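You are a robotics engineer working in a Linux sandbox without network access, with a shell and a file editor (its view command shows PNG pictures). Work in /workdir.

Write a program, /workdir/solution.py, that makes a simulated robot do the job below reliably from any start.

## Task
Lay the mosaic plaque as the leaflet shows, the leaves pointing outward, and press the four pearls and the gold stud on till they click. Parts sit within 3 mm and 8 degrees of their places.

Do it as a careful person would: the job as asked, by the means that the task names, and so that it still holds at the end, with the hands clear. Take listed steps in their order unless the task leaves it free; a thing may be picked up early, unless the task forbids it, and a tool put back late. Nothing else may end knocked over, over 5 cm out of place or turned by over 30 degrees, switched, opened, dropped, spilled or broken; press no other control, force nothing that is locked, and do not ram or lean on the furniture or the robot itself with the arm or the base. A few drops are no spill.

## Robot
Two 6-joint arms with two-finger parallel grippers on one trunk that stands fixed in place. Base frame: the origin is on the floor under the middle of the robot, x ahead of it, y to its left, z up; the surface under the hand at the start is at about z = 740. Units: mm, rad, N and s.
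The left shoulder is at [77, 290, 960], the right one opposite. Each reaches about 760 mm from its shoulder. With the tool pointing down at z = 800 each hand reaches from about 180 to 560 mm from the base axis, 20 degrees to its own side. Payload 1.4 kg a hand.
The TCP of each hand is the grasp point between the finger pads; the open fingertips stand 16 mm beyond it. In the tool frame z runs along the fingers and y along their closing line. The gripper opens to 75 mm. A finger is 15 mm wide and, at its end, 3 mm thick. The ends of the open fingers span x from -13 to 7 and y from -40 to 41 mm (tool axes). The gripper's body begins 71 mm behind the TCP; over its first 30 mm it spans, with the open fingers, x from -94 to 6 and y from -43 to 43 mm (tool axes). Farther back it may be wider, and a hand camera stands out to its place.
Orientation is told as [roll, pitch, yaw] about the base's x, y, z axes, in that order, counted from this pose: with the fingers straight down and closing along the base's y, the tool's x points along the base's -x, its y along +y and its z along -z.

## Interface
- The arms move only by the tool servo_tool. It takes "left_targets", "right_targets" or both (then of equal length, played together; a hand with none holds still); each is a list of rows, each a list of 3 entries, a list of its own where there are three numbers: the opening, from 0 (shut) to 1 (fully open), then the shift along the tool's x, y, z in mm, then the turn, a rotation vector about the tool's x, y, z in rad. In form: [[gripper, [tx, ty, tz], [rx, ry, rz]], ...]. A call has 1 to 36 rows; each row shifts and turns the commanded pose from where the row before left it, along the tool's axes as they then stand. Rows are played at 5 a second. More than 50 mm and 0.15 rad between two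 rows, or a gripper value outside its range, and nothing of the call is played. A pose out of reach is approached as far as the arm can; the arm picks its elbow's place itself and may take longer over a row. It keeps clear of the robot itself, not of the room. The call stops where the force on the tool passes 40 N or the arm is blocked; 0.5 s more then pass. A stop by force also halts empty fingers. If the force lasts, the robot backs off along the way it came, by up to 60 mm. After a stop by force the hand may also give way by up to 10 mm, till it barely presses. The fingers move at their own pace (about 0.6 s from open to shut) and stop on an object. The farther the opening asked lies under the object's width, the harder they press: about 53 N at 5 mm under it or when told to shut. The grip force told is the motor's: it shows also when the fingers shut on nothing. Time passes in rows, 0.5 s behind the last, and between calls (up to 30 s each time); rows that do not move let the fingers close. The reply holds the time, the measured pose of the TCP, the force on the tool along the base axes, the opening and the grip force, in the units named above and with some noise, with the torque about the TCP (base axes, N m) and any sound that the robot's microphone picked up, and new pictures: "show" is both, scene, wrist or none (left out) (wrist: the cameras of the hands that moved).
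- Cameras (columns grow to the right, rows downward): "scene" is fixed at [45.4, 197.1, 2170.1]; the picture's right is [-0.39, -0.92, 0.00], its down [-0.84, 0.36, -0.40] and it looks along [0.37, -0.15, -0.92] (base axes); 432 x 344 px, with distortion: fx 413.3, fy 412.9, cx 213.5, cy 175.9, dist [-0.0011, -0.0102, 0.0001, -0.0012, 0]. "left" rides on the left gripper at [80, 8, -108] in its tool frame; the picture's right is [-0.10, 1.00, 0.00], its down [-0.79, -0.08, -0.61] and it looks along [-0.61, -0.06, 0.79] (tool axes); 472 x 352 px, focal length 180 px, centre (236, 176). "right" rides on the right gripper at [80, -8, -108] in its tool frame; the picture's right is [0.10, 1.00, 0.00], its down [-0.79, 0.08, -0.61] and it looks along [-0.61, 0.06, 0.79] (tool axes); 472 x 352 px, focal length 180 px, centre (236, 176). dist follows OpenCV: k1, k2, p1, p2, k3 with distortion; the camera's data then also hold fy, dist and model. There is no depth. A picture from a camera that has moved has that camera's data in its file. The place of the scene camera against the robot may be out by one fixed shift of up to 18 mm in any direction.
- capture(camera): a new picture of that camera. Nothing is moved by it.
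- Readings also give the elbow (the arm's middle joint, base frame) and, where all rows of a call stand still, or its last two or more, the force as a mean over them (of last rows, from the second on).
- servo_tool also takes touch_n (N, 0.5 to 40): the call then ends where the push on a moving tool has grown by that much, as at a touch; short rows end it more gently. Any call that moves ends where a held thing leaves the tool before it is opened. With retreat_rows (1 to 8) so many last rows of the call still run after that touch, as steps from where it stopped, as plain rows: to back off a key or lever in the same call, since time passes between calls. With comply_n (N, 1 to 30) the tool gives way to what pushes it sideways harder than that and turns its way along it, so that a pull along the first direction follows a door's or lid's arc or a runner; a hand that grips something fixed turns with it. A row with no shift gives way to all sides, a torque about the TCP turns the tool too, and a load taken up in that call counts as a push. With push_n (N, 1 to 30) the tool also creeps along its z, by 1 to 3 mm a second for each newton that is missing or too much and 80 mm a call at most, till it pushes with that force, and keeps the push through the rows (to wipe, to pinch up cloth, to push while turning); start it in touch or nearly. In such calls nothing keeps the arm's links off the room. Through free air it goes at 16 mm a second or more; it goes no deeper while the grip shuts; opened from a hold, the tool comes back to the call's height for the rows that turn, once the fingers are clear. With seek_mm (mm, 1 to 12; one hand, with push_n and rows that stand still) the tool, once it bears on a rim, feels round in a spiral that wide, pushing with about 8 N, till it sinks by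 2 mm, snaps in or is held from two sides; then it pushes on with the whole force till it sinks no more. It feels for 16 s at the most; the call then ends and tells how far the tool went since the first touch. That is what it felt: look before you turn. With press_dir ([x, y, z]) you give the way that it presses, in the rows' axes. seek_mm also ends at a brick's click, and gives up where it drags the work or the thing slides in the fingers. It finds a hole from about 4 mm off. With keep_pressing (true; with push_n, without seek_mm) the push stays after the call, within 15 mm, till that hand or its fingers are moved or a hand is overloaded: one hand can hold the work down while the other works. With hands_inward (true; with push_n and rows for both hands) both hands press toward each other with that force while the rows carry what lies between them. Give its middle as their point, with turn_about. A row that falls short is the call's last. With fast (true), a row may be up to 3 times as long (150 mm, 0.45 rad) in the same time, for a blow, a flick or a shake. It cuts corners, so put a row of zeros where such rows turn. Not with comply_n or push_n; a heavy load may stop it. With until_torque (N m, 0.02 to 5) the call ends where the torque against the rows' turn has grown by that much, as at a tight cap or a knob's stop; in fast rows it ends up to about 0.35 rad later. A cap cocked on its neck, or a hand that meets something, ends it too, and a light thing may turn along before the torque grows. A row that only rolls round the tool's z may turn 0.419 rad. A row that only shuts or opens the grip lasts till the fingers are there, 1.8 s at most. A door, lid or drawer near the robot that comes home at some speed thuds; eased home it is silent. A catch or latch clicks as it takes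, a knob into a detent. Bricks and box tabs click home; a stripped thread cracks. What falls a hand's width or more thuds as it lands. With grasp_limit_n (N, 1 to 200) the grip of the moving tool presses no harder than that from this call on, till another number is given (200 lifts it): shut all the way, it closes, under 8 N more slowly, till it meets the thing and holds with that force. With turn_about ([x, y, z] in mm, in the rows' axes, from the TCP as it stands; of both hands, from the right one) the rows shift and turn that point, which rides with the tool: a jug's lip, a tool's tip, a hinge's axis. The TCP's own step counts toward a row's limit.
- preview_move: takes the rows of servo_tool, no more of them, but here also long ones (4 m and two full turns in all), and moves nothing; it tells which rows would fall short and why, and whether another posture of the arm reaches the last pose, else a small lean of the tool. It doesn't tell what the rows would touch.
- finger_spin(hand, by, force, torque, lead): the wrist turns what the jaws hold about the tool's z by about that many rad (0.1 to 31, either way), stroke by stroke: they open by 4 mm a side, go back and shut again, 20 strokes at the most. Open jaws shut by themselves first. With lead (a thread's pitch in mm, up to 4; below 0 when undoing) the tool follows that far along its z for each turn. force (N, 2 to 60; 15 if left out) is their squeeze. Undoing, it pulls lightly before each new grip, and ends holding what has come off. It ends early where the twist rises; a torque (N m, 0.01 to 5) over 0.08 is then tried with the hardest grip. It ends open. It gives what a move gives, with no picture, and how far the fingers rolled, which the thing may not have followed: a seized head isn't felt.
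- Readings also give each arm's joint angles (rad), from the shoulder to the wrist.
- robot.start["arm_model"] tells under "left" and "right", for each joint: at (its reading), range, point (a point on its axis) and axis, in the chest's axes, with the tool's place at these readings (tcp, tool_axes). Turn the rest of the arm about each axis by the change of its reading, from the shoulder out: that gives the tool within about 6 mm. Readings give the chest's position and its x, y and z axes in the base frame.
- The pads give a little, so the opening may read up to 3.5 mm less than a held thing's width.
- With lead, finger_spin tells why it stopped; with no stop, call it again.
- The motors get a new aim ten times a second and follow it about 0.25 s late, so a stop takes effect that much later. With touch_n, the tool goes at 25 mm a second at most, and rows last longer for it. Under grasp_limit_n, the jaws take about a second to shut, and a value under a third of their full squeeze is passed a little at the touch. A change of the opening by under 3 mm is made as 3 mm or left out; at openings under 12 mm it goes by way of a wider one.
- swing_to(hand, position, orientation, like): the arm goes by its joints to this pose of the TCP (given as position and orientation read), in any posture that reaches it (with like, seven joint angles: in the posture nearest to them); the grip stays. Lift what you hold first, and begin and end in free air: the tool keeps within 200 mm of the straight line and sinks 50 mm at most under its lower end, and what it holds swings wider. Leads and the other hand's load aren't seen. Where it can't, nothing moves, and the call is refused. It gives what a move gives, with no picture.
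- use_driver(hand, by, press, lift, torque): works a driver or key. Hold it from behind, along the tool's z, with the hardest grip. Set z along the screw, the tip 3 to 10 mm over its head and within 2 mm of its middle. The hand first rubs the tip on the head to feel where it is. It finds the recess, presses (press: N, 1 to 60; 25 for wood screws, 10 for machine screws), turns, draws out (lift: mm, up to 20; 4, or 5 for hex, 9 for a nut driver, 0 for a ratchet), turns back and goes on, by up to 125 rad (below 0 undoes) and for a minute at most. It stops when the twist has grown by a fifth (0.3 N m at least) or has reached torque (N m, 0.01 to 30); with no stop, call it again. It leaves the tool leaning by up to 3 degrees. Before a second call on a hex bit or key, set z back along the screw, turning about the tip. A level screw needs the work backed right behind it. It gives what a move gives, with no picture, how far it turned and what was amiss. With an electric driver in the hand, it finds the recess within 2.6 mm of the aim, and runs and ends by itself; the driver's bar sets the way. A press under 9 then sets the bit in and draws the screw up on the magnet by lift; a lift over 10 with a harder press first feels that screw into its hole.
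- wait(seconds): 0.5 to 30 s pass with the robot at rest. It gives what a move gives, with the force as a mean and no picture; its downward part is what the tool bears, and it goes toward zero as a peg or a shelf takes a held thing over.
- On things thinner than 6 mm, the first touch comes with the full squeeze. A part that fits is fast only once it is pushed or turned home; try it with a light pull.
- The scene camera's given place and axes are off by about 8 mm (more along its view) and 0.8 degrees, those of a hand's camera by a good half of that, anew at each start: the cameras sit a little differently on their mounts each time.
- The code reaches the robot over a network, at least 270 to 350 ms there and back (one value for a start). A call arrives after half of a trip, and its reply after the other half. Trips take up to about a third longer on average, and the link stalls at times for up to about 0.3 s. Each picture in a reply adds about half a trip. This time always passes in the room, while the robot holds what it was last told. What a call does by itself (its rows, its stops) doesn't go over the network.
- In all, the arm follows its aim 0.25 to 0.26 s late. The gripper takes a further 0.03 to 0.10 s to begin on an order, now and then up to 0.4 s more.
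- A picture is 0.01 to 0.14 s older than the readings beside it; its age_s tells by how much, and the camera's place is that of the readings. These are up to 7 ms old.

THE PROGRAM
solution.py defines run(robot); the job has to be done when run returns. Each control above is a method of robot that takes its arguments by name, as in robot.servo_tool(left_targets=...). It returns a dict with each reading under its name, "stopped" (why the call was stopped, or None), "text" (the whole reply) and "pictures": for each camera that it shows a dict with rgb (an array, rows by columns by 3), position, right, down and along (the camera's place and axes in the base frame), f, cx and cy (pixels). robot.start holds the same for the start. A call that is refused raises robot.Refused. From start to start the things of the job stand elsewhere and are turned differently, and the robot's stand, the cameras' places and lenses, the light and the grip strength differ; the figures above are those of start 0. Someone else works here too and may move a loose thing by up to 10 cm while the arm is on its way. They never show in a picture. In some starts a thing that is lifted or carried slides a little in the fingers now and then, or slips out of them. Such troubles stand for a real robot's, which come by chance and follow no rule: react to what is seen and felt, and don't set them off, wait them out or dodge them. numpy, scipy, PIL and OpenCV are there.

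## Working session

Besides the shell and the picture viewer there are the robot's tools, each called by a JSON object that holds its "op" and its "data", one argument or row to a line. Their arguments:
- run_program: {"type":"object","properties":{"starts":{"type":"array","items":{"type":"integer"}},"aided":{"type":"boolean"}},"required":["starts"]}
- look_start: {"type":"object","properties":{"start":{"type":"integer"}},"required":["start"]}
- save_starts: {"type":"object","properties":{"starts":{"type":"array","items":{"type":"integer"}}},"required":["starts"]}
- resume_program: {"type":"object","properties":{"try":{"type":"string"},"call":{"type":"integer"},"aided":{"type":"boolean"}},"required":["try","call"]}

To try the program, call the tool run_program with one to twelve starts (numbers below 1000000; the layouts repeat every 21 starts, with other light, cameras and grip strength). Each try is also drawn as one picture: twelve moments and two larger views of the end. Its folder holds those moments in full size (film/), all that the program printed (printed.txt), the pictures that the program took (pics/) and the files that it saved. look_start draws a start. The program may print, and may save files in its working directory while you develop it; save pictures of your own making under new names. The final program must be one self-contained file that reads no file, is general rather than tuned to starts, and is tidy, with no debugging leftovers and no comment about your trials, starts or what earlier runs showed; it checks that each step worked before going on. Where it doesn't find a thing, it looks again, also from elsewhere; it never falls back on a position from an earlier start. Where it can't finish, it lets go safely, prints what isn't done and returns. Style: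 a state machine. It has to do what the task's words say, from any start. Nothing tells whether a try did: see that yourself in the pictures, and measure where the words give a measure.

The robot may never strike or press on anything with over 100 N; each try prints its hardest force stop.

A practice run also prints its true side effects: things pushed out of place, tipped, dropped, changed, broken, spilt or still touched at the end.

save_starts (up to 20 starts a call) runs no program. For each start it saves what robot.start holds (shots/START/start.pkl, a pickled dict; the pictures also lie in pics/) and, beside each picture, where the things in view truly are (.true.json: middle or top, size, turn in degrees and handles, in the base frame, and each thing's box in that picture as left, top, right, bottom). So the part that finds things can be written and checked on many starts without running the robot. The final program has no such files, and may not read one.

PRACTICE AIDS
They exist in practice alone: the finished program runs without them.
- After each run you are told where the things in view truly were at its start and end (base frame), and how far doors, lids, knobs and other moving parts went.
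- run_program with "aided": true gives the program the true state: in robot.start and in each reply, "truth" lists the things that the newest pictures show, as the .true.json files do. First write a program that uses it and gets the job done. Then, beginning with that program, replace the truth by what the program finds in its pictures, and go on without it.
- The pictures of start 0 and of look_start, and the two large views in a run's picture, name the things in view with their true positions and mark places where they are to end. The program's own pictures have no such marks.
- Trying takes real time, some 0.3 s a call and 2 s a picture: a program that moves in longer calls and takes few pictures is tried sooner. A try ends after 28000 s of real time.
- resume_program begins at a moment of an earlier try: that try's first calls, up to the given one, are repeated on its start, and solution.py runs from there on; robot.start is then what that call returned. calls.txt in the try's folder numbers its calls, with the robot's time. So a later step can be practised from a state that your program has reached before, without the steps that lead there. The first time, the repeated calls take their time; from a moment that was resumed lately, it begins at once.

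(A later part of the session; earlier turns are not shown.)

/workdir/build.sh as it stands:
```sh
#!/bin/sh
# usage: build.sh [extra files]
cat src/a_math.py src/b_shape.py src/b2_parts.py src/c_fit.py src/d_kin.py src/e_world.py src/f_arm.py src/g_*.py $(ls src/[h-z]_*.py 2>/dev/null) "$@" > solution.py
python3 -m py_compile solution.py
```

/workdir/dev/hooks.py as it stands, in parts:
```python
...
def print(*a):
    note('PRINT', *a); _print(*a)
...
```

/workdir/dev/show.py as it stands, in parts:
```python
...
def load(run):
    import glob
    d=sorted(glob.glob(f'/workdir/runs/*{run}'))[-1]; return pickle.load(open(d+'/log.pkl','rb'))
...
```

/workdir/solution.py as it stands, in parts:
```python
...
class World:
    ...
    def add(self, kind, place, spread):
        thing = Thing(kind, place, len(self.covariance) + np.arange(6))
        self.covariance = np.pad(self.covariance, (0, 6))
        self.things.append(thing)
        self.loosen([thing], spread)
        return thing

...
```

```bash
cd /workdir; sed -n 1,300p src/j_job.py
```

```text
# ---------------------------------------------------------------------------
# The job
# ---------------------------------------------------------------------------

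ORDER = ("lattice", "pearl", "pegged", "daisy", "leaf", "clover", "stud")
PARKING = {"left": pose((300, 430, 930), leaning(0, 0)), "right": pose((300, -430, 930), leaning(0, 0))}
SURVEY = {"left": ((560, 340), (440, 460), (400, 300), (290, 130)),
          "right": ((280, -20), (290, -200), (330, -370), (470, -350), (470, -120), (610, -60), (630, -210), (620, -370))}
# Finger gap, distance, swing and lean of the looks at the base that calibrate an arm.
CALIBRATION = ((75, 330, 0, 0.1), (30, 270, 0.7, 0.1), (60, 260, -0.7, 0.35), (20, 230, 0, 0.55), (45, 260, 0, -0.1))
SEARCH_POINTS = np.array([(x, y) for y in (-400, -240, -80, 90, 260, 430, 560) for x in (290, 460, 630)], float)
SEARCH_LOOKS = 70
EXAMINE_SWINGS = (0.8, -0.8, 0, 1.5)
# How far above its seat a part stops if it misses the hole or the pegs.
RIMS = {"lattice": PEG_HEIGHT, **dict.fromkeys(TILE_COLOURS, LATTICE_HEIGHT), **dict.fromkeys(CAP_COLOURS, 7.0)}
# Below these heights it has found its way in.
DEPTHS = {"lattice": 7.0, **dict.fromkeys(TILE_COLOURS, 2.2), **dict.fromkeys(CAP_COLOURS, 5.0)}
GRIP_FORCES = {"lattice": 40, **dict.fromkeys(TILE_COLOURS, 25), **dict.fromkeys(CAP_COLOURS, 45)}
# Steps in the hand's axes by which a held part may be off, or may have slipped.
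NUDGES = np.array([(0, 0, 0, 0, 0, 0), (1, 0, 0.8, 0, 0, 0), (-1, 0, -0.8, 0, 0, 0), (0, 0, 0, 0, 0, 0.04), (0, 0, 0, 0, 0, -0.04)])
SLIPS = np.array([(x, 0, z, 0, turn, 0) for x in (-4, 0, 4) for z in (-2.5, 0, 2.5, 5) for turn in (-0.3, -0.15, 0, 0.15, 0.3)])
# A part is circled over its seat, out to these radii, till it drops in; later tries shift and turn it a little.
SPIRAL = np.minimum(np.arange(1, 20) / 14, 1)[:, None] * np.c_[np.cos(0.8 * np.arange(1, 20)), np.sin(0.8 * np.arange(1, 20))]
SPIRAL_RADII = {"lattice": 0.0, **dict.fromkeys(TILE_COLOURS, 3.2), **dict.fromkeys(CAP_COLOURS, 2.2)}
INSERT_TRIES = ((0, 0), (0, 0.014), (0, -0.014), (-1.5, 0), (1.5, 0))
CAP_TRIES = ((0, 0), (-1.8, 0), (1.8, 0), (0, 0))
MOST_FAILURES, MOST_STEPS = 24, 1200
PRESS_FORCES = (12, 16, 20, 23)


class Seat:
    """A place of the plaque, given on the part that carries it."""

    def __init__(self, world, kind, carrier, position, turns):
        self.world, self.kind, self.carrier = world, kind, carrier
        self.offset, self.turns = pose(position), np.array(turns)
        self.done = False
        self.votes = self.delay = 0.0
        self.checks = 0

    @property
    def pose(self):
        return self.world.find(self.carrier).pose @ self.offset


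def all_seats(world):
    quarters = HEADINGS[::8]
    seats = [Seat(world, "lattice", "base", (0, 0, 0), quarters)]
    seats += [Seat(world, "pearl", "base", (*peg, LATTICE_HEIGHT), HEADINGS) for peg in PEGS]
    seats += [Seat(world, kind, "lattice", (x, y, 0), [np.arctan2(y, x)] if kind == "leaf" else quarters)
              for kind, cells in CELLS.items() for x, y in cells]
    return seats + [Seat(world, "stud", "lattice", (0, 0, KNOB_HEIGHT), HEADINGS)]


class Load(Thing):
    """A part in the fingers; grip is its pose in the hand's axes. If it is held askew, it needs another grasp."""

    def __init__(self, kind, grip, width, askew):
        super().__init__(kind, grip)
        self.grip, self.planned_grip, self.width = grip, grip, width
        self.doubt = self.spread((1.0, 0.6, 0.8, 0.025, 0.04, 0.04))
        self.askew, self.score, self.failures = askew, 0.0, 0

    def spread(self, steps):
        """The covariance, in the part's axes, of independent steps in the hand's axes about the pinch."""
        shared = twist_map(inverse(self.grip) @ pose(PINCH)) * steps * np.repeat([1, min(1, 50 / self.shape.radius)], 3)
        return shared @ shared.T

    def slipped(self, step):
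        return pose(PINCH) @ step_pose(step) @ pose(-PINCH) @ self.grip


def raised(place, height):
    return pose(UP * height) @ place


def viewpoint(arm, point, distance, swing, lean, stretched=False):
    """The reachable hand pose that comes nearest to the wished view of a point."""
    bearing = np.arctan2(*(point - SHOULDERS[arm.side])[1::-1])
    options = np.array(np.meshgrid(distance * np.array([1, 1.15, 1.35, 1.6]), swing + np.array([0, -0.3, 0.3, -0.6, 0.6, -1, 1]),
                                   np.radians(np.arange(-30, 46, 5)), (-0.33, -0.5, -0.65))).reshape(4, -1).T
    hands = np.array([pose(point, leaning(tilt, bearing + off)) @ pose(-apply(arm.mount, far * unit(np.array([0, slope, 1]))))
                      for far, off, tilt, slope in options])
    costs = np.abs(options - (distance, swing, lean, -0.33)) @ (0.008, 1, 1, 2)
    if stretched:
        costs += 8 * (arm.world.rough_joints(arm.side, hands @ arm.mount)[:, 2] + 1)
    costs[(arm.room(hands) < (0.03 if stretched else 0.1)) | (hands[:, 2, 3] < point[2] + 42)] = np.inf
    if np.isinf(costs.min()):
        raise Trouble(f"the {arm.side} arm has no view of {point.round()}")
    return hands[np.argmin(costs)]


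class Job:
    """The state machine: each state is a method that returns the next one."""

    def __init__(self, robot):
        self.world = World()
        self.scout = Scout(self.world)
        self.arms = {side: Arm(robot, side, self.world) for side in SHOULDERS}
        self.seats = all_seats(self.world)
        self.arm = self.arms["right"]
        self.kind = self.thing = self.grasp_pose = self.width = None
        self.seat = self.turn = self.station = self.dropped = None
        self.searches = self.sweeps = self.failures = self.replans = self.looks = 0
        self.inspected = False

    def run(self):
        state, steps = self.calibrate, 0
        while state:
            steps += 1
            state = self.step(state if steps < MOST_STEPS else self.finish)

    def step(self, state):
        try:
            return state()
        except (Trouble, ValueError, cv2.error) as trouble:
            print(f"{state.__name__}: {trouble}")
            return None if state == self.finish else self.recover

    # Moving and looking

    def use(self, arm):
        if arm is not self.arm:
            self.travel(PARKING[self.arm.side], picture=False, settle=False)
            self.arm = arm

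    def lowest(self, hand):
        low = hand_points(self.arm, hand, self.arm.gap)[:, 2].min()
        load = self.arm.load
        return min(low, apply(hand @ load.grip, load.shape.vertices)[:, 2].min()) if load else low

    def travel(self, goal, picture=True, settle=True):
        """Go to a hand pose by way of a height that clears what stands in between."""
        arm, start = self.arm, self.arm.hand
        ends = arm.polar(start), arm.polar(goal)
        way = np.array([arm.from_polar(values) for values in np.linspace(*ends, 30)])
        width = 45 + (arm.load.shape.radius if arm.load else 0)
        swept = np.zeros(GROUND.shape[:2], np.uint8)
        for points in (way[:, :3, 3], (way @ arm.mount)[:, :3, 3]):
            cv2.polylines(swept, [np.int32(ground_cells(points)).T[:, ::-1]], False, 1, int(2 * width / GROUND_STEP))
        ceiling = self.scout.heights()[swept > 0].max() + (14 if arm.calibrated else 60)
        above = [self.over(hand, ceiling - self.lowest(hand)) for hand in (start, goal) if self.lowest(hand) < ceiling - 3]
        return arm.move(*above, goal, picture=picture, settle=settle)

    def over(self, hand, height):
        """A hand pose over the given one, drawn back if the arm is near the end of its reach."""
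        arm = self.arm
        hands = np.array([arm.from_polar(arm.polar(hand) + (0, shift, height, 0, 0, 0)) for shift in (0, -8, 8, -16, 16, -30)])
        return hands[np.argmax(arm.room(hands) > 0.02)]

    def study(self, view, focus=None):
        if self.arm.load:
            if not self.holding():
                raise Trouble(f"the {self.kind} has left the fingers")
            (self.check_cap if self.kind in CAP_COLOURS else self.check_load)(view)
        self.scout.study(view, focus)
        return view

    def look(self, point, distance=230, swing=0.0, lean=0.1, focus=None):
        return self.study(self.travel(viewpoint(self.arm, point, distance, swing, lean)), focus)

    def holding(self):
        return self.arm.gap > 0.55 * self.arm.load.width

    def load_fit(self, view, steps, slack):
        """The best fit of the part in the fingers, from guesses at these steps off its place."""
        load, hand = self.arm.load, view.camera @ inverse(self.arm.mount)
        load.pose = hand @ load.grip
        nearer = np.linalg.norm((load.position - view.camera[:3, 3])[:2]) - 15
        others = [(shape, place, 3 if shape.radius < 50 and np.linalg.norm((place - view.camera)[:2, 3]) < nearer else 1)
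                  for shape, place, _ in self.scout.surroundings(view, load)]
        fits = [fit_pose([(view, load.shape)], hand @ load.slipped(step), slack, FINE, others, 2, load.pose) for step in steps]
        return min(fits, key=lambda fit: fit.misfit)

    def check_cap(self, view):
        """A glossy cap shows too poorly in the fingers to be measured finely, so only a plain slip counts."""
        load = self.arm.load
        still = self.load_fit(view, NUDGES[:1], load.spread((0.3, 0.3, 0.3, 0.01, 0.01, 0.01)))
        if still.misfit > 0.3:
            fit = self.load_fit(view, SLIPS[22:40:5], load.spread((0.4, 0.3, 3, 0.01, 0.05, 0.01)))
            if fit.score > 0.7 and fit.misfit < still.misfit - 0.2:
                load.grip = load.grip @ inverse(load.pose) @ fit.pose

    def check_load(self, view):
        """Measure how the part sits in the fingers, and look wider if it seems to have slipped."""
        load = self.arm.load
        doubt = load.doubt + load.spread((0.3, 0.15, 0.3, 0.004, 0.015, 0.008))
        wide = load.spread((4, 1, 4, 0.08, 0.25, 0.2))
        fit = self.load_fit(view, NUDGES, 4 * doubt + load.spread((1, 0.5, 1, 0.02, 0.04, 0.04)))
        if fit.score < max(HELD_SCORE[load.kind], load.score - 0.15):
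            far_fit = self.load_fit(view, SLIPS, wide)
            if far_fit.misfit < fit.misfit - 0.05:
                fit, doubt = far_fit, wide
        load.score = fit.score
        if fit.score < HELD_SCORE[load.kind]:
            return
        soften = np.linalg.inv(np.eye(6) + fit.information @ fit_bias(view, load, 2.0))
        information = soften @ fit.information
        pull = soften @ (fit.information @ pose_step(inverse(load.pose) @ fit.pose) + fit.pull)
        if pull @ np.linalg.solve(information + information @ doubt @ information + 1e-6 * np.eye(6), pull) > 25:
            doubt = wide
        load.doubt = np.linalg.inv(information + np.linalg.inv(doubt))
        load.grip = load.grip @ step_pose(load.doubt @ pull)

    def gripped(self, grip):
        """The part that has just been pinched; a knob that lay askew may have turned square in the jaws."""
        gap = self.arm.gap
        if self.kind not in TILE_COLOURS:
            return Load(self.kind, grip, gap, self.thing.presumed or (self.kind in CAP_COLOURS and tilt_of(self.thing.pose) > 0.25))
        skew = knob_skew(self.kind, np.arctan2(-grip[1, 0], grip[1, 1]))
        return Load(self.kind, grip @ flat_pose(0, 0, 0, skew * (gap < self.width - 2.8)), gap, abs(skew) > 0.3)

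    def miss(self, goal):
        """By how many mm the hand is off a pose."""
        error = pose_step(inverse(goal) @ self.arm.hand)
        lever = self.arm.load.shape.radius if self.arm.load else 20
        return max(np.linalg.norm(error[:3]), lever * np.linalg.norm(error[3:]) / 1.5)

    def servo(self, goal, tolerance, tries, focus):
        """Move and look till the hand stands at the pose that goal() gives."""
        for _ in range(tries):
            view = self.study(self.arm.move(goal(), picture=True), focus)
            if self.miss(goal()) < tolerance:
                break
        return view

    def seated(self, height=0.0, shift=(0, 0), yaw=0.0):
        """The hand's pose at which its load is this far above the seat, shifted and turned in the seat's axes."""
        load = self.arm.load
        slip = pose_step(inverse(load.planned_grip) @ load.grip)
        if np.linalg.norm(slip[:3]) > 6 or np.linalg.norm(slip[3:]) > 0.14:
            raise Trouble(f"the {self.kind} seems to have slipped")
        return self.seat.pose @ flat_pose(*shift, height, self.turn + yaw) @ inverse(load.grip)

    def load_offset(self):
        return pose_step(inverse(self.seat.pose @ flat_pose(0, 0, 0, self.turn)) @ self.arm.hand @ self.arm.load.grip)

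    def loose(self):
        return [thing for thing in self.world.things if thing.kind == self.kind and not thing.placed]

    def stack(self):
        return [thing for thing in self.world.things if thing.placed or thing.kind == "base"]

    def shows_plaque(self, view):
        return any(thing.last_view is view for thing in self.stack())

    def nearest_arm(self, point):
        return min(self.arms.values(), key=lambda arm: np.linalg.norm(point - SHOULDERS[arm.side]) - 80 * (arm is self.arm))

    def open_seats(self):
        kind = next((kind for kind in ORDER for seat in self.seats if seat.kind == kind and not seat.done), None)
        return [seat for seat in self.seats if seat.kind == kind and not seat.done]

    def planner(self, kind):
        seats = [seat for seat in self.seats if seat.kind == kind and not seat.done]
        for seat in seats:
            seat.delay = (700 - seat.pose[0, 3]) / 200
        return Planner(self.arms.values(), self.scout, kind, seats)

    # States

    def calibrate(self):
        """Each arm learns its errors from a few looks at the base, and then looks over its side of the table."""
        for arm in self.arms.values():
            self.use(arm)
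            for gap, distance, swing, lean in CALIBRATION:
                base = self.world.find("base")
                point = base.position if base else np.array([450, 100, TABLE + BASE_HEIGHT])
                arm.opening = gap
                view = self.travel(viewpoint(arm, point, distance, swing, lean))
                arm.find_fingers(view)
                if len(arm.finger_views) == 1:
                    self.world.observe_mount(arm.side, arm.mount, (1, 1, 1.5, 0.01, 0.01, 0.01))
                    view.camera = self.world.camera(arm.side, view.joints)
                self.study(view)
            arm.opening = FULL_GAP
            self.study(self.travel(viewpoint(arm, point, 260, 0, 0.1, stretched=True)))
            arm.calibrated = True
            for point in SURVEY[arm.side]:
                self.look(np.r_[point, TABLE + BOARD])
        return self.choose

    def choose(self):
        """Pick the part for the next step, and the hand and the grasp for it."""
        seats = self.open_seats()
        if not seats:
            return self.finish
        self.kind = seats[0].kind
        if self.dropped is not None:
            return self.find_dropped
        if self.kind == "stud" and not self.inspected:
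            return self.inspect
        if not self.loose():
            return self.search
        things = {thing: -thing.trust - 50 * self.scout.on_plaque(thing) for thing in self.loose()}
        cost, self.thing, arm, self.grasp_pose, self.width = self.planner(self.kind).pick(things, 2 * max(self.failures - 1, 0))
        if np.isinf(cost):
            self.scout.forget(self.thing)
```

```bash
cd /workdir; sed -n 301,600p src/j_job.py
```

```text
            raise Trouble(f"no grasp for the {self.kind}")
        self.use(arm)
        if self.thing.odds is not None and self.looks < len(EXAMINE_SWINGS) and not rest_is_plain(self.thing.odds):
            return self.examine
        return self.approach

    def find_dropped(self):
        """Look round the place where a part was last let go or lost, since it may lie in the way."""
        point, self.dropped = self.dropped, None
        self.use(self.nearest_arm(point))
        self.arm.opening = FULL_GAP
        for distance, swing in ((190, 0), (190, 0.7), (260, -0.7)):
            if any(np.linalg.norm(thing.position - point) < 60 for thing in self.loose()):
                break
            self.look(point, distance, swing)
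        return self.choose

    def search(self):
        """Look closer at what might have been the missing part, then all over the table from new angles."""
        leads = np.array([point for kind, point in self.scout.leads if kind == self.kind]).reshape(-1, 3)
        self.searches += 1
        if self.searches > SEARCH_LOOKS:
            return self.finish
        if len(leads) and self.searches % 3:
            near = np.linalg.norm(leads[:, None] - leads, axis=2) < 30
            point, distance = leads[near[np.argmax(near.sum(1))]].mean(0), 185
        else:
            self.sweeps += 1
            points = SEARCH_POINTS[np.argsort(SEARCH_POINTS[:, 1] * (-1 if self.kind in ("lattice", "pearl") else 1))]
            point, distance = np.r_[points[self.sweeps % len(points)], TABLE + BOARD], 300 if self.kind == "lattice" else 225
        self.use(self.nearest_arm(point))
        self.arm.opening = FULL_GAP
        known = len(self.scout.leads)
        self.look(point, distance, (0, 0.5, -0.5)[self.searches % 3])
        again = [lead for kind, lead in self.scout.leads[known:] if kind == "pearl" and np.linalg.norm(lead - point) < 10]
        if again and self.kind == "pearl" and over_base(self.world.find("base"), point) and not self.loose():
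            self.scout.presume((point + again[0]) / 2)
        self.scout.leads = [lead for lead in self.scout.leads if np.linalg.norm(lead[1] - point) > 30]
        return self.choose

    def examine(self):
        """Look at a cap from another side, since one picture seldom shows which way up it is."""
        cap, swing = self.thing, EXAMINE_SWINGS[self.looks]
        self.looks += 1
        self.arm.opening = FULL_GAP
        view = self.travel(viewpoint(self.arm, middle_of(cap), 170, swing, 0.1))
        self.scout.review(view, cap)
        self.study(view, cap)
        return self.choose

    def approach(self):
        """Look at the part from just above its grasp, and plan anew if it is not as it seemed."""
        arm, thing, planned = self.arm, self.thing, self.thing.pose
        arm.opening = min(self.width + GRASP_ROOM, FULL_GAP)
        view = self.study(self.travel(self.over(thing.pose @ self.grasp_pose, 40)), thing)
        self.replans += 1
        if self.replans < 4 and thing.odds is not None and thing in self.world.things and self.scout.review(view, thing):
            return self.choose
        if thing.last_view is not view and not thing.presumed:
            self.scout.forget(thing)
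            self.replans = 0
            raise Trouble(f"the {self.kind} is not where it was")
        change = pose_step(inverse(planned) @ thing.pose)
        moved = np.linalg.norm(change[:3]) > 3.5 or np.linalg.norm(change[3:]) > 0.12
        return self.choose if moved and self.replans < 4 else self.grasp

    def grasp(self):
        arm, thing = self.arm, self.thing
        self.replans = self.looks = 0
        self.servo(lambda: thing.pose @ self.grasp_pose, 2.2, 3, thing)
        if thing not in self.world.things:
            raise Trouble(f"the {self.kind} has gone out of sight")
        miss = apply(arm.hand, PINCH) - apply(thing.pose @ self.grasp_pose, PINCH)
        if miss[2] > (min(2.2 + 0.6 * self.failures, 3.5) if self.kind in CAP_COLOURS else 3.5):
            if clearance(hand_points(arm, arm.hand, arm.gap), self.scout.heights(thing)) > 4:
                self.scout.obstacles += [apply(arm.hand, rings[0]) for rings in finger_rings(arm.gap)]
            raise Trouble(f"the fingers do not get down beside the {self.kind}")
        if np.linalg.norm(miss) > 5:
            raise Trouble(f"the hand does not get to the {self.kind}")
        self.station, grip = arm.hand, inverse(arm.hand) @ thing.pose
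        self.world.remove(thing)
        self.dropped = middle_of(thing)
        if self.kind == "lattice" and not self.scout.on_plaque(thing):
            self.scout.obstacles.append(apply(thing.pose, np.c_[square(LATTICE_SIDE), np.zeros(4)]))
        view = arm.grip(0, self.over(arm.hand, 22), GRIP_FORCES[self.kind])
        if arm.gap < GRASPS[self.kind].widths.min() - 8:
            raise Trouble(f"the grasp missed the {self.kind}")
        arm.load = self.gripped(pose((0, -apply(grip @ self.grasp_pose, PINCH)[1], 0)) @ grip)
        self.dropped = None
        self.study(view)
        return self.carry

    def carry(self):
        """Take the part over its seat; if it needs another grasp first, to a free spot or back to where it lay."""
        arm = self.arm
        cost, self.seat, goal = self.planner(self.kind).put(arm, arm.load.failures > 1)
        if cost >= HOPELESS:
            return self.set_down
        if self.seat is None:
            self.station = raised(goal, TABLE - self.lowest(goal))
            return self.set_down
        self.turn, arm.load.planned_grip = goal, arm.load.grip
        view = self.study(self.travel(self.seated(RIMS[self.kind] + 13)))
        return self.insert if self.shows_plaque(view) else self.find_plaque

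    def find_plaque(self):
        """Look for the plaque from farther off, since it may have been moved."""
        carrier = self.world.find(self.seat.carrier)
        self.arm.load.failures += 1
        for swing in (0, 0.6, -0.6):
            point = carrier.position + min(self.failures, 3) * RANDOM.normal(0, (25, 25, 0))
            view = self.look(point, 300, swing)
            if carrier.last_view is view or self.scout.relocate(view, carrier):
                return self.carry
        raise Trouble("the plaque is not to be seen")

    def insert(self):
        """Lower the part with a light, trembling hand, again and again till it sinks below the rim that could stop it."""
        arm, rim, carrier = self.arm, RIMS[self.kind], self.world.find(self.seat.carrier)
        arm.heard = ""
        for attempt, (shift, yaw) in enumerate(CAP_TRIES if self.kind in CAP_COLOURS else INSERT_TRIES):
            if attempt or self.kind not in TILE_COLOURS or self.miss(self.seated(rim + 13)) > 2.5:
                view = self.servo(lambda: self.seated(rim + 5), 2.2, 2, carrier)
                if not attempt and not self.shows_plaque(view):
                    return self.find_plaque
            self.lower(attempt, shift, yaw)
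            self.world.loosen(self.stack(), (0.8, 0.8, 0, 0, 0, 0.006))
            if self.load_offset()[2] > rim / 2 - 1.3:
                self.study(arm.capture(), carrier)
            if self.load_offset()[2] < DEPTHS[self.kind]:
                return self.press if self.kind in CAP_COLOURS else self.release
        arm.load.failures += 1
        raise Trouble(f"the {self.kind} does not go in")

    def lower(self, attempt, shift, yaw):
        arm, rim = self.arm, RIMS[self.kind]
        centre = shift * unit(arm.mount[:3, 3] * (1, 0, 0) @ arm.hand[:3, :3].T @ self.seat.pose[:3, :2])

        def pushing(height, at=0):
            return arm.bearing(self.seated(height, centre + at, yaw), -1.5 * UP)

        radius = SPIRAL_RADII[self.kind] + 0.3 * attempt
        spiral = [(pushing(rim - 0.5, radius * point), 1) for point in SPIRAL] if radius else []
        arm.glide((arm.joints_for(self.seated(rim + 1.5, centre, yaw)), 3), (pushing(rim - 0.5), 4), *spiral,
                  (pushing(rim - 6), 5 if radius else 12), *[(pushing(2), 6)] * (rim > 8), tremble=0.7)

    def press(self):
        """Push the cap straight down, harder and harder, till it is heard to snap."""
        arm = self.arm

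        def snapped():
            return arm.heard.rfind("snap") > arm.heard.rfind("pop")

        for force in PRESS_FORCES:
            if snapped():
                break
            arm.glide((arm.bearing(self.seated(), -force * UP), 4), tremble=0.3)
        arm.glide((arm.bearing(self.seated(), -3 * UP), 5), tremble=0)
        if not snapped():
            arm.load.failures += 1
            raise Trouble(f"the {self.kind} did not click on")
        return self.release

    def release(self):
        """Let go, and look whether the part sits in its place."""
        seat, carrier = self.seat, self.world.find(self.seat.carrier)
        offset = seat.offset @ flat_pose(0, 0, 0, self.turn)
        self.searches = 0
        if self.kind == "lattice":
            view = self.let_go()
            carrier.shape = COVERED_BASE
            lattice = self.world.add("lattice", carrier.pose @ offset, (1.5, 1.5, 3, 0.03, 0.03, 0.02))
            self.study(view)
            error = pose_step(inverse(carrier.pose @ offset) @ lattice.pose)
            seat.done = lattice.placed = lattice.last_view is view and np.abs(error * (1, 1, 1, 80, 80, 80)).max() < 2.5
            if not seat.done:
                raise Trouble("the lattice does not sit on the base")
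            self.world.tie(lattice, carrier, offset, (0.4, 0.4, 0.2, 0.002, 0.002, 0.004))
        else:
            seat.done, seat.votes, self.scout.laid[seat] = True, 0.0, offset
            view = self.study(self.let_go())
            if self.kind in TILE_COLOURS:
                seat.votes = self.scout.sits(view, seat)
                self.verify([seat], seat.pose[:3, 3])
        self.failures = 0
        return self.choose

    def verify(self, seats, point):
        """Look at laid tiles from several sides till each is seen flat in its cell; one that is not has to be laid anew."""
        for swing in (0, 0.7, -0.7):
            unsure = [seat for seat in seats if -1.5 < seat.votes < 1]
            if unsure:
                self.arm.opening = FULL_GAP
                view = self.look(point, 175, swing)
                for seat in unsure:
                    seat.votes += self.scout.sits(view, seat)
        for seat in seats:
            seat.checks += 1
            if seat.votes < 0.7 * (1 - seat.checks):
                seat.done, self.inspected, self.dropped = False, False, seat.pose[:3, 3] + 8 * UP
                del self.scout.laid[seat]
                raise Trouble(f"a {seat.kind} tile does not sit in its cell")

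    def let_go(self):
        arm, opening = self.arm, self.arm.gap + GRASP_ROOM
        arm.load = None
        try:
            return arm.grip(opening, self.over(arm.hand, 45))
        except Trouble:
            return arm.grip(opening, self.over(arm.hand, 45))

    def set_down(self):
        """Put the part down, to grasp it anew."""
        arm = self.arm
        self.study(self.travel(raised(self.station, 12)))
        arm.glide((arm.bearing(self.station, -2 * UP), 8))
        self.dropped = apply(arm.hand @ arm.load.grip, arm.load.shape.middle)
        self.study(self.let_go())
        return self.choose

    def recover(self):
        """Rise from whatever went wrong, and go on with the part if it is still in the fingers."""
        arm = self.arm
        self.failures += 1
        if self.failures >= MOST_FAILURES:
            return self.finish
        if arm.load:
            arm.play([arm.aim] * 4)
        if arm.load and not self.holding():
            self.dropped = np.r_[apply(arm.hand, PINCH)[:2], TABLE + BASE_HEIGHT]
            arm.load = None
        if not arm.load:
            arm.grip(max(arm.gap + GRASP_ROOM, 30))
        if arm.hand[2, 3] < TABLE + 90:
            self.study(arm.move(self.over(arm.hand, 30), picture=True))
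        if not arm.load:
            return self.choose
        arm.load.failures += 1
        return self.carry

    def inspect(self):
        """Look all tiles over once more before the stud goes on."""
        seats = [seat for seat in self.seats if seat.kind in TILE_COLOURS]
        for seat in seats:
            seat.votes = 0.5 * (seat.votes >= 1)
        self.inspected = True
        self.verify(seats, self.world.find("lattice").position)
        return self.choose

    def finish(self):
        """Let go of what is still held, take the hand away, and tell what is not done."""
        arm = self.arm
        try:
            if arm.load:
                arm.play(arm.course(raised(arm.hand, TABLE - self.lowest(arm.hand)), pace=5), touch_n=8)
        except Trouble:
            pass
        try:
            if arm.load:
                self.let_go()
            self.travel(PARKING[arm.side], picture=False, settle=False)
        except Trouble as trouble:
            print(trouble)
        missing = [seat.kind for seat in self.seats if not seat.done]
        print("Not laid: " + ", ".join(missing) if missing else "The plaque is laid.")


def run(robot):
    Job(robot).run()
```

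```bash
cd /workdir; cat dev/n.sh dev/ends.py dev/hooks.py; cat dev/faults.py dev/faults2.py; for r in 14 29 2; do echo == $r; cat runs/028_start$r/printed.txt | cut -c1-200; done; ls runs/028_start14
```

```text
#!/bin/sh
# compact notes of a run: n.sh RUN [from] [to]
f=$(ls -d /workdir/runs/*$1 | tail -1)/notes.txt
grep -v "  load\|! stops so far" $f | awk -v a=${2:-0} -v b=${3:-99999} '($1+0>=a && $1+0<=b) || $1 !~ /^[0-9]+$/' | sed -E 's/ +/ /g; s/\[ /[/g; s/ t=[0-9]+//; s/hand out of reach, approached as far as the arm can: row [0-9]+ //; s/; the commanded pose is now the measured one//; s/ stops so far: [0-9]+//' | awk '$2==">"{ if ($3=="choose") printf "\n%s %s:", $1, $5; else printf " %s%s%s", substr($3,1,6), $4=="l"?"<":">", $1; next} {printf " {%s}", $0}' | cut -c1-${W:-700}; echo
# usage: ends.py batch -> v/a.png: last wrist picture of each run, cropped on the plaque
from show import *
import glob
ims=[];lab=[]
for d in sorted(glob.glob(f'/workdir/runs/{sys.argv[1]}_*'),key=lambda s:int(s.split('start')[-1])):
    L=pickle.load(open(d+'/log.pkl','rb')); e=L['views'][-1]; v=view_of(L,e)
    P=[P for k,P,_ in e['parts'] if k=='base'][0]
    u=v.project(apply(P,np.c_[square(190),np.full(4,10)])); lo=np.maximum(u.min(0),0).astype(int); hi=np.minimum(u.max(0),(472,250)).astype(int)
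    im=v.reply['pictures'][e['side']]['rgb'][lo[1]:hi[1],lo[0]:hi[0],::-1]
    z=min(400/im.shape[1],330/im.shape[0]); ims.append(cv2.resize(np.ascontiguousarray(im),None,fx=z,fy=z,interpolation=cv2.INTER_CUBIC)); lab.append(d.split('start')[-1])
mont(ims,4,'v/a.png',1,lab)


# ---- development hooks ----
import pickle, time, traceback, base64, zlib, io
np.set_printoptions(precision=2, suppress=True, linewidth=200)
LOG = dict(calls=[], notes=[], views=[], states=[])
class Spy:
    def __init__(s, robot): s.robot, s.start, s.Refused = robot, robot.start, robot.Refused; LOG['start'] = robot.start
    def __getattr__(s, name):
        def call(**kw):
            try: r = getattr(s.robot, name)(**kw)
            except s.Refused as e: LOG['calls'].append((name, kw, str(e))); raise
            LOG['calls'].append((name, kw, r))
            extra = [l for l in r['text'].split('\n') if not l.startswith(('left_', 'right_', 'chest', 't:', 'head pan', 'left joints', 'right joints', 'picture', 'stops so far')) and l.strip()]
            if extra: note('!', *extra)
            return r
        return call
def note(*a):
    LOG['notes'].append('%d ' % len(LOG['calls']) + ' '.join('%.2f' % x if isinstance(x, float) else str(x) for x in a))
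def dump_job(job):
    class P(pickle.Pickler):
        def persistent_id(s, o):
            if isinstance(o, Spy): return 'robot'
            if isinstance(o, View): return 'none'
            if isinstance(o, Shape): return next((k for k in SHAPES if SHAPES[k] is o), 'covered' if o is COVERED_BASE else 'none')
            if isinstance(o, type) and o.__name__ in globals() and globals()[o.__name__] is o and o.__module__ == __name__: return 'class ' + o.__name__
            if isinstance(o, dict) and 'text' in o: return 'reply'
    b = io.BytesIO(); P(b).dump(job); return zlib.compress(b.getvalue())
def load_job(data, robot):
    class U(pickle.Unpickler):
        def persistent_load(s, k):
            return globals()[k[6:]] if k.startswith('class ') else {'robot': robot, 'none': None, 'covered': COVERED_BASE, 'reply': robot.start, **SHAPES}[k]
    return U(io.BytesIO(zlib.decompress(data))).load()
_study = Job.study
def study(self, view, *a, **k):
    arm = view.arm; load = arm.load; before = load and load.grip; r = _study(self, view, *a, **k)
    LOG['views'].append(dict(call=len(LOG['calls']), side=arm.side, state=LOG['states'][-1][1], camera=view.camera, mount=arm.mount, gap=view.gap, tint=np.median(arm.tints[:12], 0),
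        parts=[(t.kind, t.pose, t.last_view is view) for t in self.scout.parts()], load=load and (load.kind, load.grip, load.__dict__.setdefault('taken', before))))
    if load: note('  load %.2f' % load.score, pose_step(inverse(load.taken) @ load.grip) * [1, 1, 1, 57, 57, 57])
    return r
Job.study = study
_move = Arm.move
def move(self, *hands, **k):
    self.wanted = hands[-1]; return _move(self, *hands, **k)
Arm.move = move
def off(self): return (self.load_offset() * [1, 1, 1, 57, 57, 57]).round(1)
_lower = Job.lower
def lower(self, attempt, *a):
    h = off(self); _lower(self, attempt, *a); note('lower', attempt, off(self)[[0, 1, 2, 5]])
Job.lower = lower
_sits = Scout.sits
def sits(self, view, seat):
    LAST.clear(); r = _sits(self, view, seat)
    if LAST:
        f = min(LAST[1:], key=lambda f: f.misfit); d = inverse(self.laid_poses()[seat]) @ f.pose
        note('sits', seat.kind[:2], r, '%.0f/%.0f z%.1f t%.0f' % (100 * f.score, 100 * LAST[0].score, d[2, 3], 57 * tilt_of(d)))
    return r
Scout.sits = sits
LAST = []; _fit_pose = fit_pose
def fit_pose(*a, **k):
    LAST.append(_fit_pose(*a, **k)); del LAST[:-10]; return LAST[-1]
_review = Scout.review
def review(self, view, cap):
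    r = _review(self, view, cap); k = np.argmin(cap.odds)
    note('review', cap.kind, middle_of(cap).round(), 'k%d m%.2f' % (k, cap.odds[CAP_AXES @ CAP_AXES[k] < 0.75].min() - cap.odds.min()), 'NEW' * r); return r
Scout.review = review
STOP_AT = None
def drive(self, state=None):
    state = state or self.calibrate
    while state:
        LOG['states'].append((len(LOG['calls']), state.__name__, dump_job(self) if state.__name__ in ('choose', 'insert', 'press') else None))
        note('>', state.__name__, self.arm.side[0], getattr(self, 'kind', None), 't=%.0f' % self.arm.reply['t'])
        if STOP_AT and STOP_AT(self, state.__name__): break
        state = self.step(state)
_print = print
def print(*a):
    note('PRINT', *a); _print(*a)
RESUME = None
def FIX(job): pass
def run(robot):
    t0 = time.process_time(); spy = Spy(robot)
    try:
        job = load_job(base64.b64decode(RESUME[1]), spy) if RESUME else Job(spy)
        FIX(job)
        drive(job, getattr(job, RESUME[0]) if RESUME else None)
    except Exception: note(traceback.format_exc()); print(traceback.format_exc()[-600:])
    print('calls %d views %d cpu %.0f' % (len(LOG['calls']), len(LOG['views']), time.process_time() - t0))
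    pickle.dump(LOG, open('log.pkl', 'wb')); open('notes.txt', 'w').write('\n'.join(LOG['notes']) + '\n')


# ---- fault injection: let some loads go in mid-carry ----
_frng = None; _fcount = [0]
_carry = Job.carry
def carry(self):
    global _frng
    arm = self.arm
    if _frng is None: _frng = np.random.default_rng(int(abs(LOG['start']['left_position'][0]) * 1000) + SEED)
    if not hasattr(arm.load, 'seen'):
        arm.load.seen = True
        if _fcount[0] < MOST_DROPS and _frng.random() < DROP_CHANCE.get(self.kind, DROP_CHANCE['any']):
            _fcount[0] += 1
            share = 0.7 + 0.3 * _frng.random(); play = arm.play
            def faulty(course, picture=False, **o):
                del arm.play
                n = max(int((len(course) - 8) * share), 1)
                play(course[:n]); note('DROP', self.kind, 'share %.2f' % share, apply(arm.hand @ arm.load.grip, arm.load.shape.middle).round())
                arm.opening = min(arm.gap + 12, 75); play(course[n - 1:n + 2]); arm.opening = 0; play([arm.aim] * 2)
                arm.aim = arm.joints
                raise Trouble('injected drop')
            arm.play = faulty
    try: return _carry(self)
    finally: pass
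Job.carry = carry
SEED, MOST_DROPS, DROP_CHANCE = 3, 3, dict(any=0.0, lattice=0.0, pearl=0.5)


# ---- fault injection: the believed plaque is shifted, as if it had been moved; the lattice is put back once ----
_srng = None; _carry2 = Job.carry; _shifts = {}
def carry(self):
    global _srng
    if _srng is None:
        _srng = np.random.default_rng(int(abs(LOG['start']['left_position'][0]) * 1000) + 5)
        _shifts.update(lattice=1, **{_srng.choice(['pearl', 'pegged', 'daisy']): 1, _srng.choice(['leaf', 'clover', 'stud']): 1})
        if _srng.random() < 0.5: self.arm.load.failures = 2; note('FAULT put back')
    if _shifts.pop(self.kind, 0):
        a = _srng.uniform(0, 6.28); d = _srng.uniform(25, 95); base = self.world.find('base')
        move = pose(base.position + (d * np.cos(a), d * np.sin(a), 0)) @ flat_pose(0, 0, 0, _srng.normal(0, 0.08)) @ pose(-base.position)
        for t in self.stack(): t.pose = move @ t.pose
        note('FAULT shift %.0f at %.0f' % (d, 57 * a))
    return _carry2(self)
Job.carry = carry
== 14
carry: injected drop
set_down: injected drop
set_down: injected drop
insert: the daisy seems to have slipped
The plaque is laid.
calls 272 views 194 cpu 128
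== 29
carry: injected drop
carry: injected drop
set_down: injected drop
approach: the pearl is not where it was
approach: the pearl is not where it was
approach: the pearl is not where it was
grasp: the pearl has gone out of sight
grasp: the fingers do not get down beside the pearl
approach: the pearl is not where it was
grasp: the fingers do not get down beside the pearl
grasp: the fingers do not get down beside the pearl
grasp: the fingers do not get down beside the pearl
grasp: the fingers do not get down beside the pearl
grasp: the fingers do not get down beside the pearl
grasp: the pearl has gone out of sight
grasp: the pearl has gone out of sight
carry: the right arm stopped: out of reach
carry: the right arm stopped: out of reach
The plaque is laid.
calls 500 views 354 cpu 243
== 2
grasp: the grasp missed the pearl
set_down: injected drop
carry: injected drop
approach: the pearl is not where it was
set_down: injected drop
grasp: the leaf has gone out of sight
The plaque is laid.
calls 316 views 235 cpu 150
calls.txt
film
film.png
log.pkl
notes.txt
pics
printed.txt
solution.py
```

```bash
cd /workdir; python3 dev/ends.py 028; ls -la v | tail -5
```

```text
-rw-r--r--  1 agent agent 2820062 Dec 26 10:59 m16.png
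-rw-r--r--  1 agent agent 2798281 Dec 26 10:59 m4.png
-rw-r--r--  1 agent agent 2734091 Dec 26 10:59 m8.png
-rw-r--r--  1 agent agent 1375854 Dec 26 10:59 s0.png
-rw-r--r--  1 agent agent 1089616 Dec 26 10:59 s1.png
```

View /workdir/v/a.png

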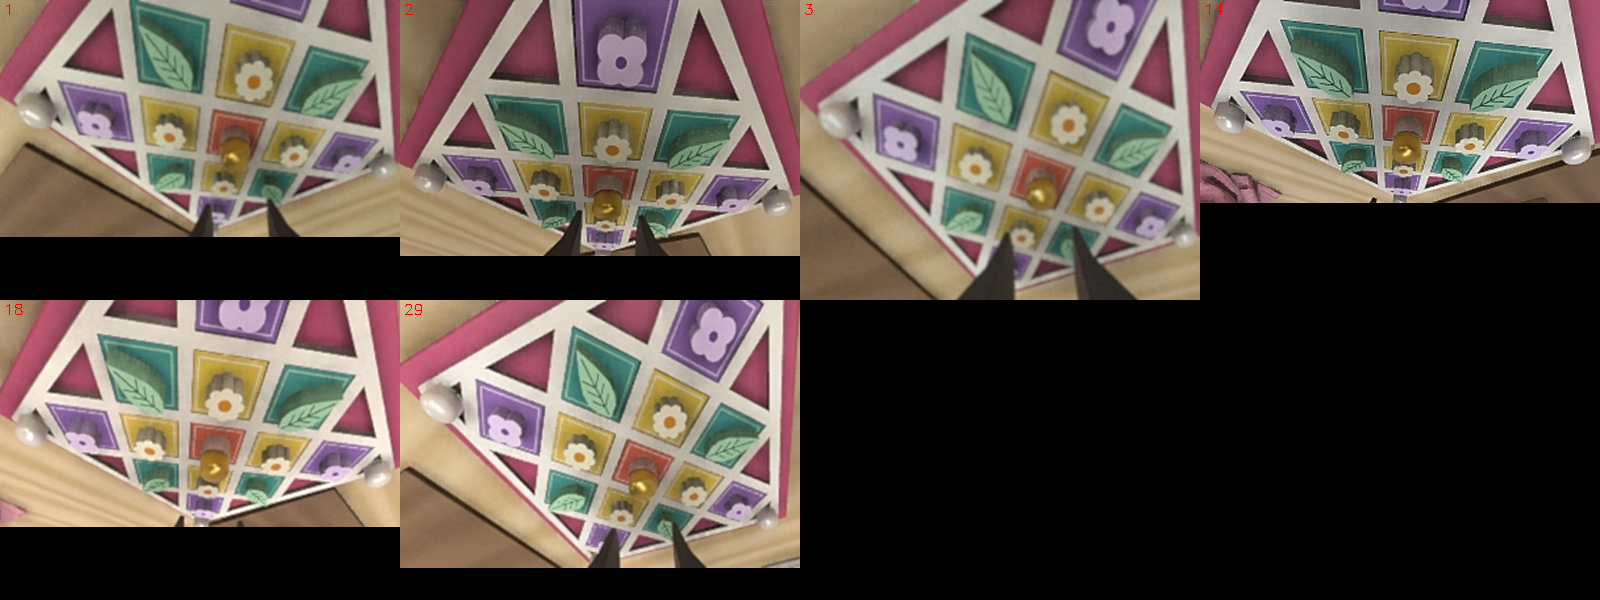

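```bash
cd /workdir; grep -n -i "force\|stopped" runs/028_start14/notes.txt | cut -c1-300 | head; grep -n -i "snap\|pop" runs/028_start*/notes.txt | awk -F: '{print $1}' | uniq -c; W=400 dev/n.sh 028_start14 | grep -i "daisy"
```

```text
137:123 ! stopped in row 2 (right hand): the force on the tool passed its limit at 40 N (the readings are from after the stop); the commanded pose is now the measured one
      5 runs/028_start1/notes.txt
      5 runs/028_start14/notes.txt
      5 runs/028_start18/notes.txt
      5 runs/028_start2/notes.txt
      5 runs/028_start29/notes.txt
      5 runs/028_start3/notes.txt
155 daisy: approa>155 grasp>156 carry>158 insert>159 {160 lower 0 [-0.2 0. -0.4 -0.1]} releas>160 {161 sits da 1 93/93 z0.6 t1}
161 daisy: approa>161 grasp>162 carry>164 insert>166 {167 lower 0 [-1.2 2.1 4.1 -0.1]} {169 PRINT insert: the daisy seems to have slipped} recove>169 carry>171 insert>172 {173 lower 0 [0. 1. 3.3 -0.2]} {176 lower 1 [-1.3 1.5 3.5 0.6]} {179 lower 2 [-0.4 -0.3 -1.1 -0.8]} releas>179 {180 sits da 1 90/90 z0.8 t1}
180 daisy: approa>180 grasp>182 carry>184 insert>186 {187 lower 0 [-0.8 -0.3 3.8 -0. ]} {190 lower 1 [-1. 1.1 -0.2 0.8]} releas>190 {191 sits da 1 83/85 z1.5 t1}
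191 daisy: approa>191 grasp>192 carry>194 insert>195 {198 lower 0 [0.3 -0.5 -0.7 0. ]} releas>198 {199 sits le 1 95/94 z0.7 t0}
```

```bash
cd /workdir; sed -n 120,150p runs/028_start14/notes.txt | cut -c1-220; python3 - <<'E'
import pickle,numpy as np
np.set_printoptions(precision=1,suppress=True)
L=pickle.load(open('runs/028_start14/log.pkl','rb'))
for i in range(116,127):
    n,kw,r=L['calls'][i]
    s='right' if 'right_targets' in kw else 'left'
    print(i+1,n,len(kw[s+'_targets']),np.array(r[s+'_position']),r[s+'_ft_force'],r[s+'_finger_gap'],r['stopped'],r.get('heard'))
E
```

```text
106 > set_down r pearl t=538
108 DROP pearl share 0.93 [299. -50. 801.]
110 PRINT set_down: injected drop
110 > recover r pearl t=554
113 > choose r pearl t=560
113 > find_dropped r pearl t=560
116 > choose r pearl t=582
116 > examine r pearl t=582
117 review pearl [ 321. -108.  748.] k2 m0.31 
117 > choose r pearl t=590
117 > approach r pearl t=590
118 review pearl [ 321. -108.  748.] k2 m0.28 
118 > grasp r pearl t=598
120   load 0.00 [0. 0. 0. 0. 0. 0.]
120 > carry r pearl t=605
120 > set_down r pearl t=605
121   load 0.00 [0. 0. 0. 0. 0. 0.]
123 ! stopped in row 2 (right hand): the force on the tool passed its limit at 40 N (the readings are from after the stop); the commanded pose is now the measured one
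124 > choose r pearl t=622
124 > find_dropped r pearl t=622
125 > choose l pearl t=519
126 > examine r pearl t=630
128 review pearl [298.  93. 748.] k0 m0.22 
128 > choose r pearl t=641
128 > approach r pearl t=641
129 review pearl [298.  93. 748.] k0 m0.38 
129 > grasp r pearl t=648
131   load 0.00 [0. 0. 0. 0. 0. 0.]
131 > carry r pearl t=655
132   load 0.00 [0. 0. 0. 0. 0. 0.]
132 > insert r pearl t=663
117 servo_tool 29 [332.5 -92.3 798.7] [-0.9, -0.6, 0.1] 75.1 None None
118 servo_tool 27 [ 331.1 -107.3  801. ] [2.3, 1.3, -0.6] 31.1 None None
119 servo_tool 12 [ 331.5 -106.5  762.3] [2.7, 1.1, 0.8] 31.1 None None
120 servo_tool 8 [ 331.4 -107.6  781.6] [0.4, 1.0, -1.2] 14.4 None None
121 servo_tool 34 [308.2  92.4 770.2] [0.7, 0.4, 0.3] 14.4 None None
122 servo_tool 13 [306.8  89.1 758.2] [0.1, -2.5, 3.2] 14.4 None None
123 servo_tool 9 [306.4  88.9 756.8] [0.1, 0.1, -1.1] 28.5 stopped in row 2 (right hand): the force on the tool passed its limit at 40 N (the readings are from after the stop); the commanded pose is now the measured one None
124 servo_tool 9 [304.1  87.2 796.7] [0.4, 0.7, -1.0] 28.5 None None
125 servo_tool 30 [ 311.5 -425.5  927.3] [-0.2, 0.6, -0.7] 28.5 None None
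126 servo_tool 3 [311.3 426.7 927.8] [0.3, -0.3, 0.1] 74.4 None None
127 servo_tool 36 [299.8 108.3 801.7] [-6.6, -13.1, 1.4] 75.1 None None
```

```bash
cd /workdir; cp -r src src_v28; grep -h "^calibrate:" runs/*/printed.txt | sort | uniq -c; cat runs/02[3-6]*/printed.txt | grep -v "^calls\|injected" | sed -E 's/\[.*\]//' | sort | uniq -c | sort -rn | head -40; ./build.sh; awk '{l=length($0); if(l>120)a++; if(l>130)b++; if (l>m) m=l} END{print a,b,m,NR}' solution.py; python3 -m pyflakes solution.py 2>&1 | head; python3 - <<'E'
import ast,re,collections
src=open('/workdir/solution.py').read(); t=ast.parse(src)
names=collections.Counter(re.findall(r'[A-Za-z_]\w*',src))
defs=set()
for n in ast.walk(t):
    if isinstance(n,(ast.FunctionDef,ast.ClassDef)): defs.add(n.name)
    if isinstance(n,ast.Name) and isinstance(n.ctx,ast.Store): defs.add(n.id)
    if isinstance(n,ast.Attribute) and isinstance(n.ctx,ast.Store): defs.add(n.attr)
    if isinstance(n,ast.arg): defs.add(n.arg)
print([d for d in sorted(defs) if names[d]<2])
loads={n.attr for n in ast.walk(t) if isinstance(n,ast.Attribute) and isinstance(n.ctx,ast.Load)}
print({n.attr for n in ast.walk(t) if isinstance(n,ast.Attribute) and isinstance(n.ctx,ast.Store)}-loads)
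for f in ast.walk(t):
    if isinstance(f,ast.FunctionDef):
        used={n.id for n in ast.walk(f) if isinstance(n,ast.Name) and isinstance(n.ctx,ast.Load)}
        st={n.id for n in ast.walk(f) if isinstance(n,ast.Name) and isinstance(n.ctx,ast.Store)}|{a.arg for a in f.args.args}
        u=st-used-{'_','self'}
        if u: print(f.name,u)
E
```

```text
     42 approach: the pearl is not where it was
     41 choose: no grasp for the stud
     25 approach: the stud is not where it was
     22 The plaque is laid.
     22   return np.clip((0.9 - brightness(1.2).min() / np.percentile(brightness(5.5), 25)) / 0.25, -0.3, 1)
     16 grasp: the fingers do not get down beside the stud
     12 solution.py:1134: RuntimeWarning: divide by zero encountered in scalar divide
     12 grasp: the fingers do not get down beside the pearl
     10 solution.py:1134: RuntimeWarning: invalid value encountered in scalar divide
      5 insert: the pearl does not go in
      5 grasp: the right arm does not reach 
      4 Not laid: stud
      3 press: the stud did not click on
      3 press: the pearl did not click on
      3 insert: the stud does not go in
      3 insert: the right arm does not reach 
      3 insert: the leaf does not go in
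      3 grasp: the leaf has gone out of sight
      3 grasp: the grasp missed the leaf
      3 approach: the daisy is not where it was
      2 press: the right arm stopped: stopped in row 5 (right hand): the arm was blocked (hand on something outside); the commanded pose is now the measured one
      2 insert: the daisy seems to have slipped
      2 grasp: the stud has gone out of sight
      2 grasp: the clover has gone out of sight
      2 carry: the right arm stopped: out of reach
      1 set_down: the right arm stopped: stopped in row 10 (right hand): the held thing left the tool; the commanded pose is now the measured one
      1 press: the right arm stopped: stopped in row 9 (right hand): the arm was blocked (hand on something outside); the commanded pose is now the measured one
      1 inspect: a daisy tile does not sit in its cell
      1 insert: the right arm does not reach far enough
      1 insert: the pegged does not go in
      1 insert: the left arm does not reach 
      1 insert: the leaf seems to have slipped
      1 insert: the daisy does not go in
      1 insert: the clover does not go in
      1 grasp: the right arm stopped: stopped in row 4 (right hand): the held thing left the tool; the commanded pose is now the measured one
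      1 grasp: the hand does not get to the pearl
      1 approach: the right arm stopped: out of reach
      1 approach: the leaf is not where it was
      1 Not laid: pearl, pegged, daisy, daisy, daisy, daisy, leaf, leaf, leaf, leaf, clover, clover, clover, clover, stud
      1 Not laid: daisy, leaf, leaf, leaf, leaf, clover, clover, clover, clover, stud
49 5 132 2221
python3.13: No module named pyflakes
['edge_ends', 'edge_share']
{'edge_share', 'force', 'edge_ends', 'body'}
```

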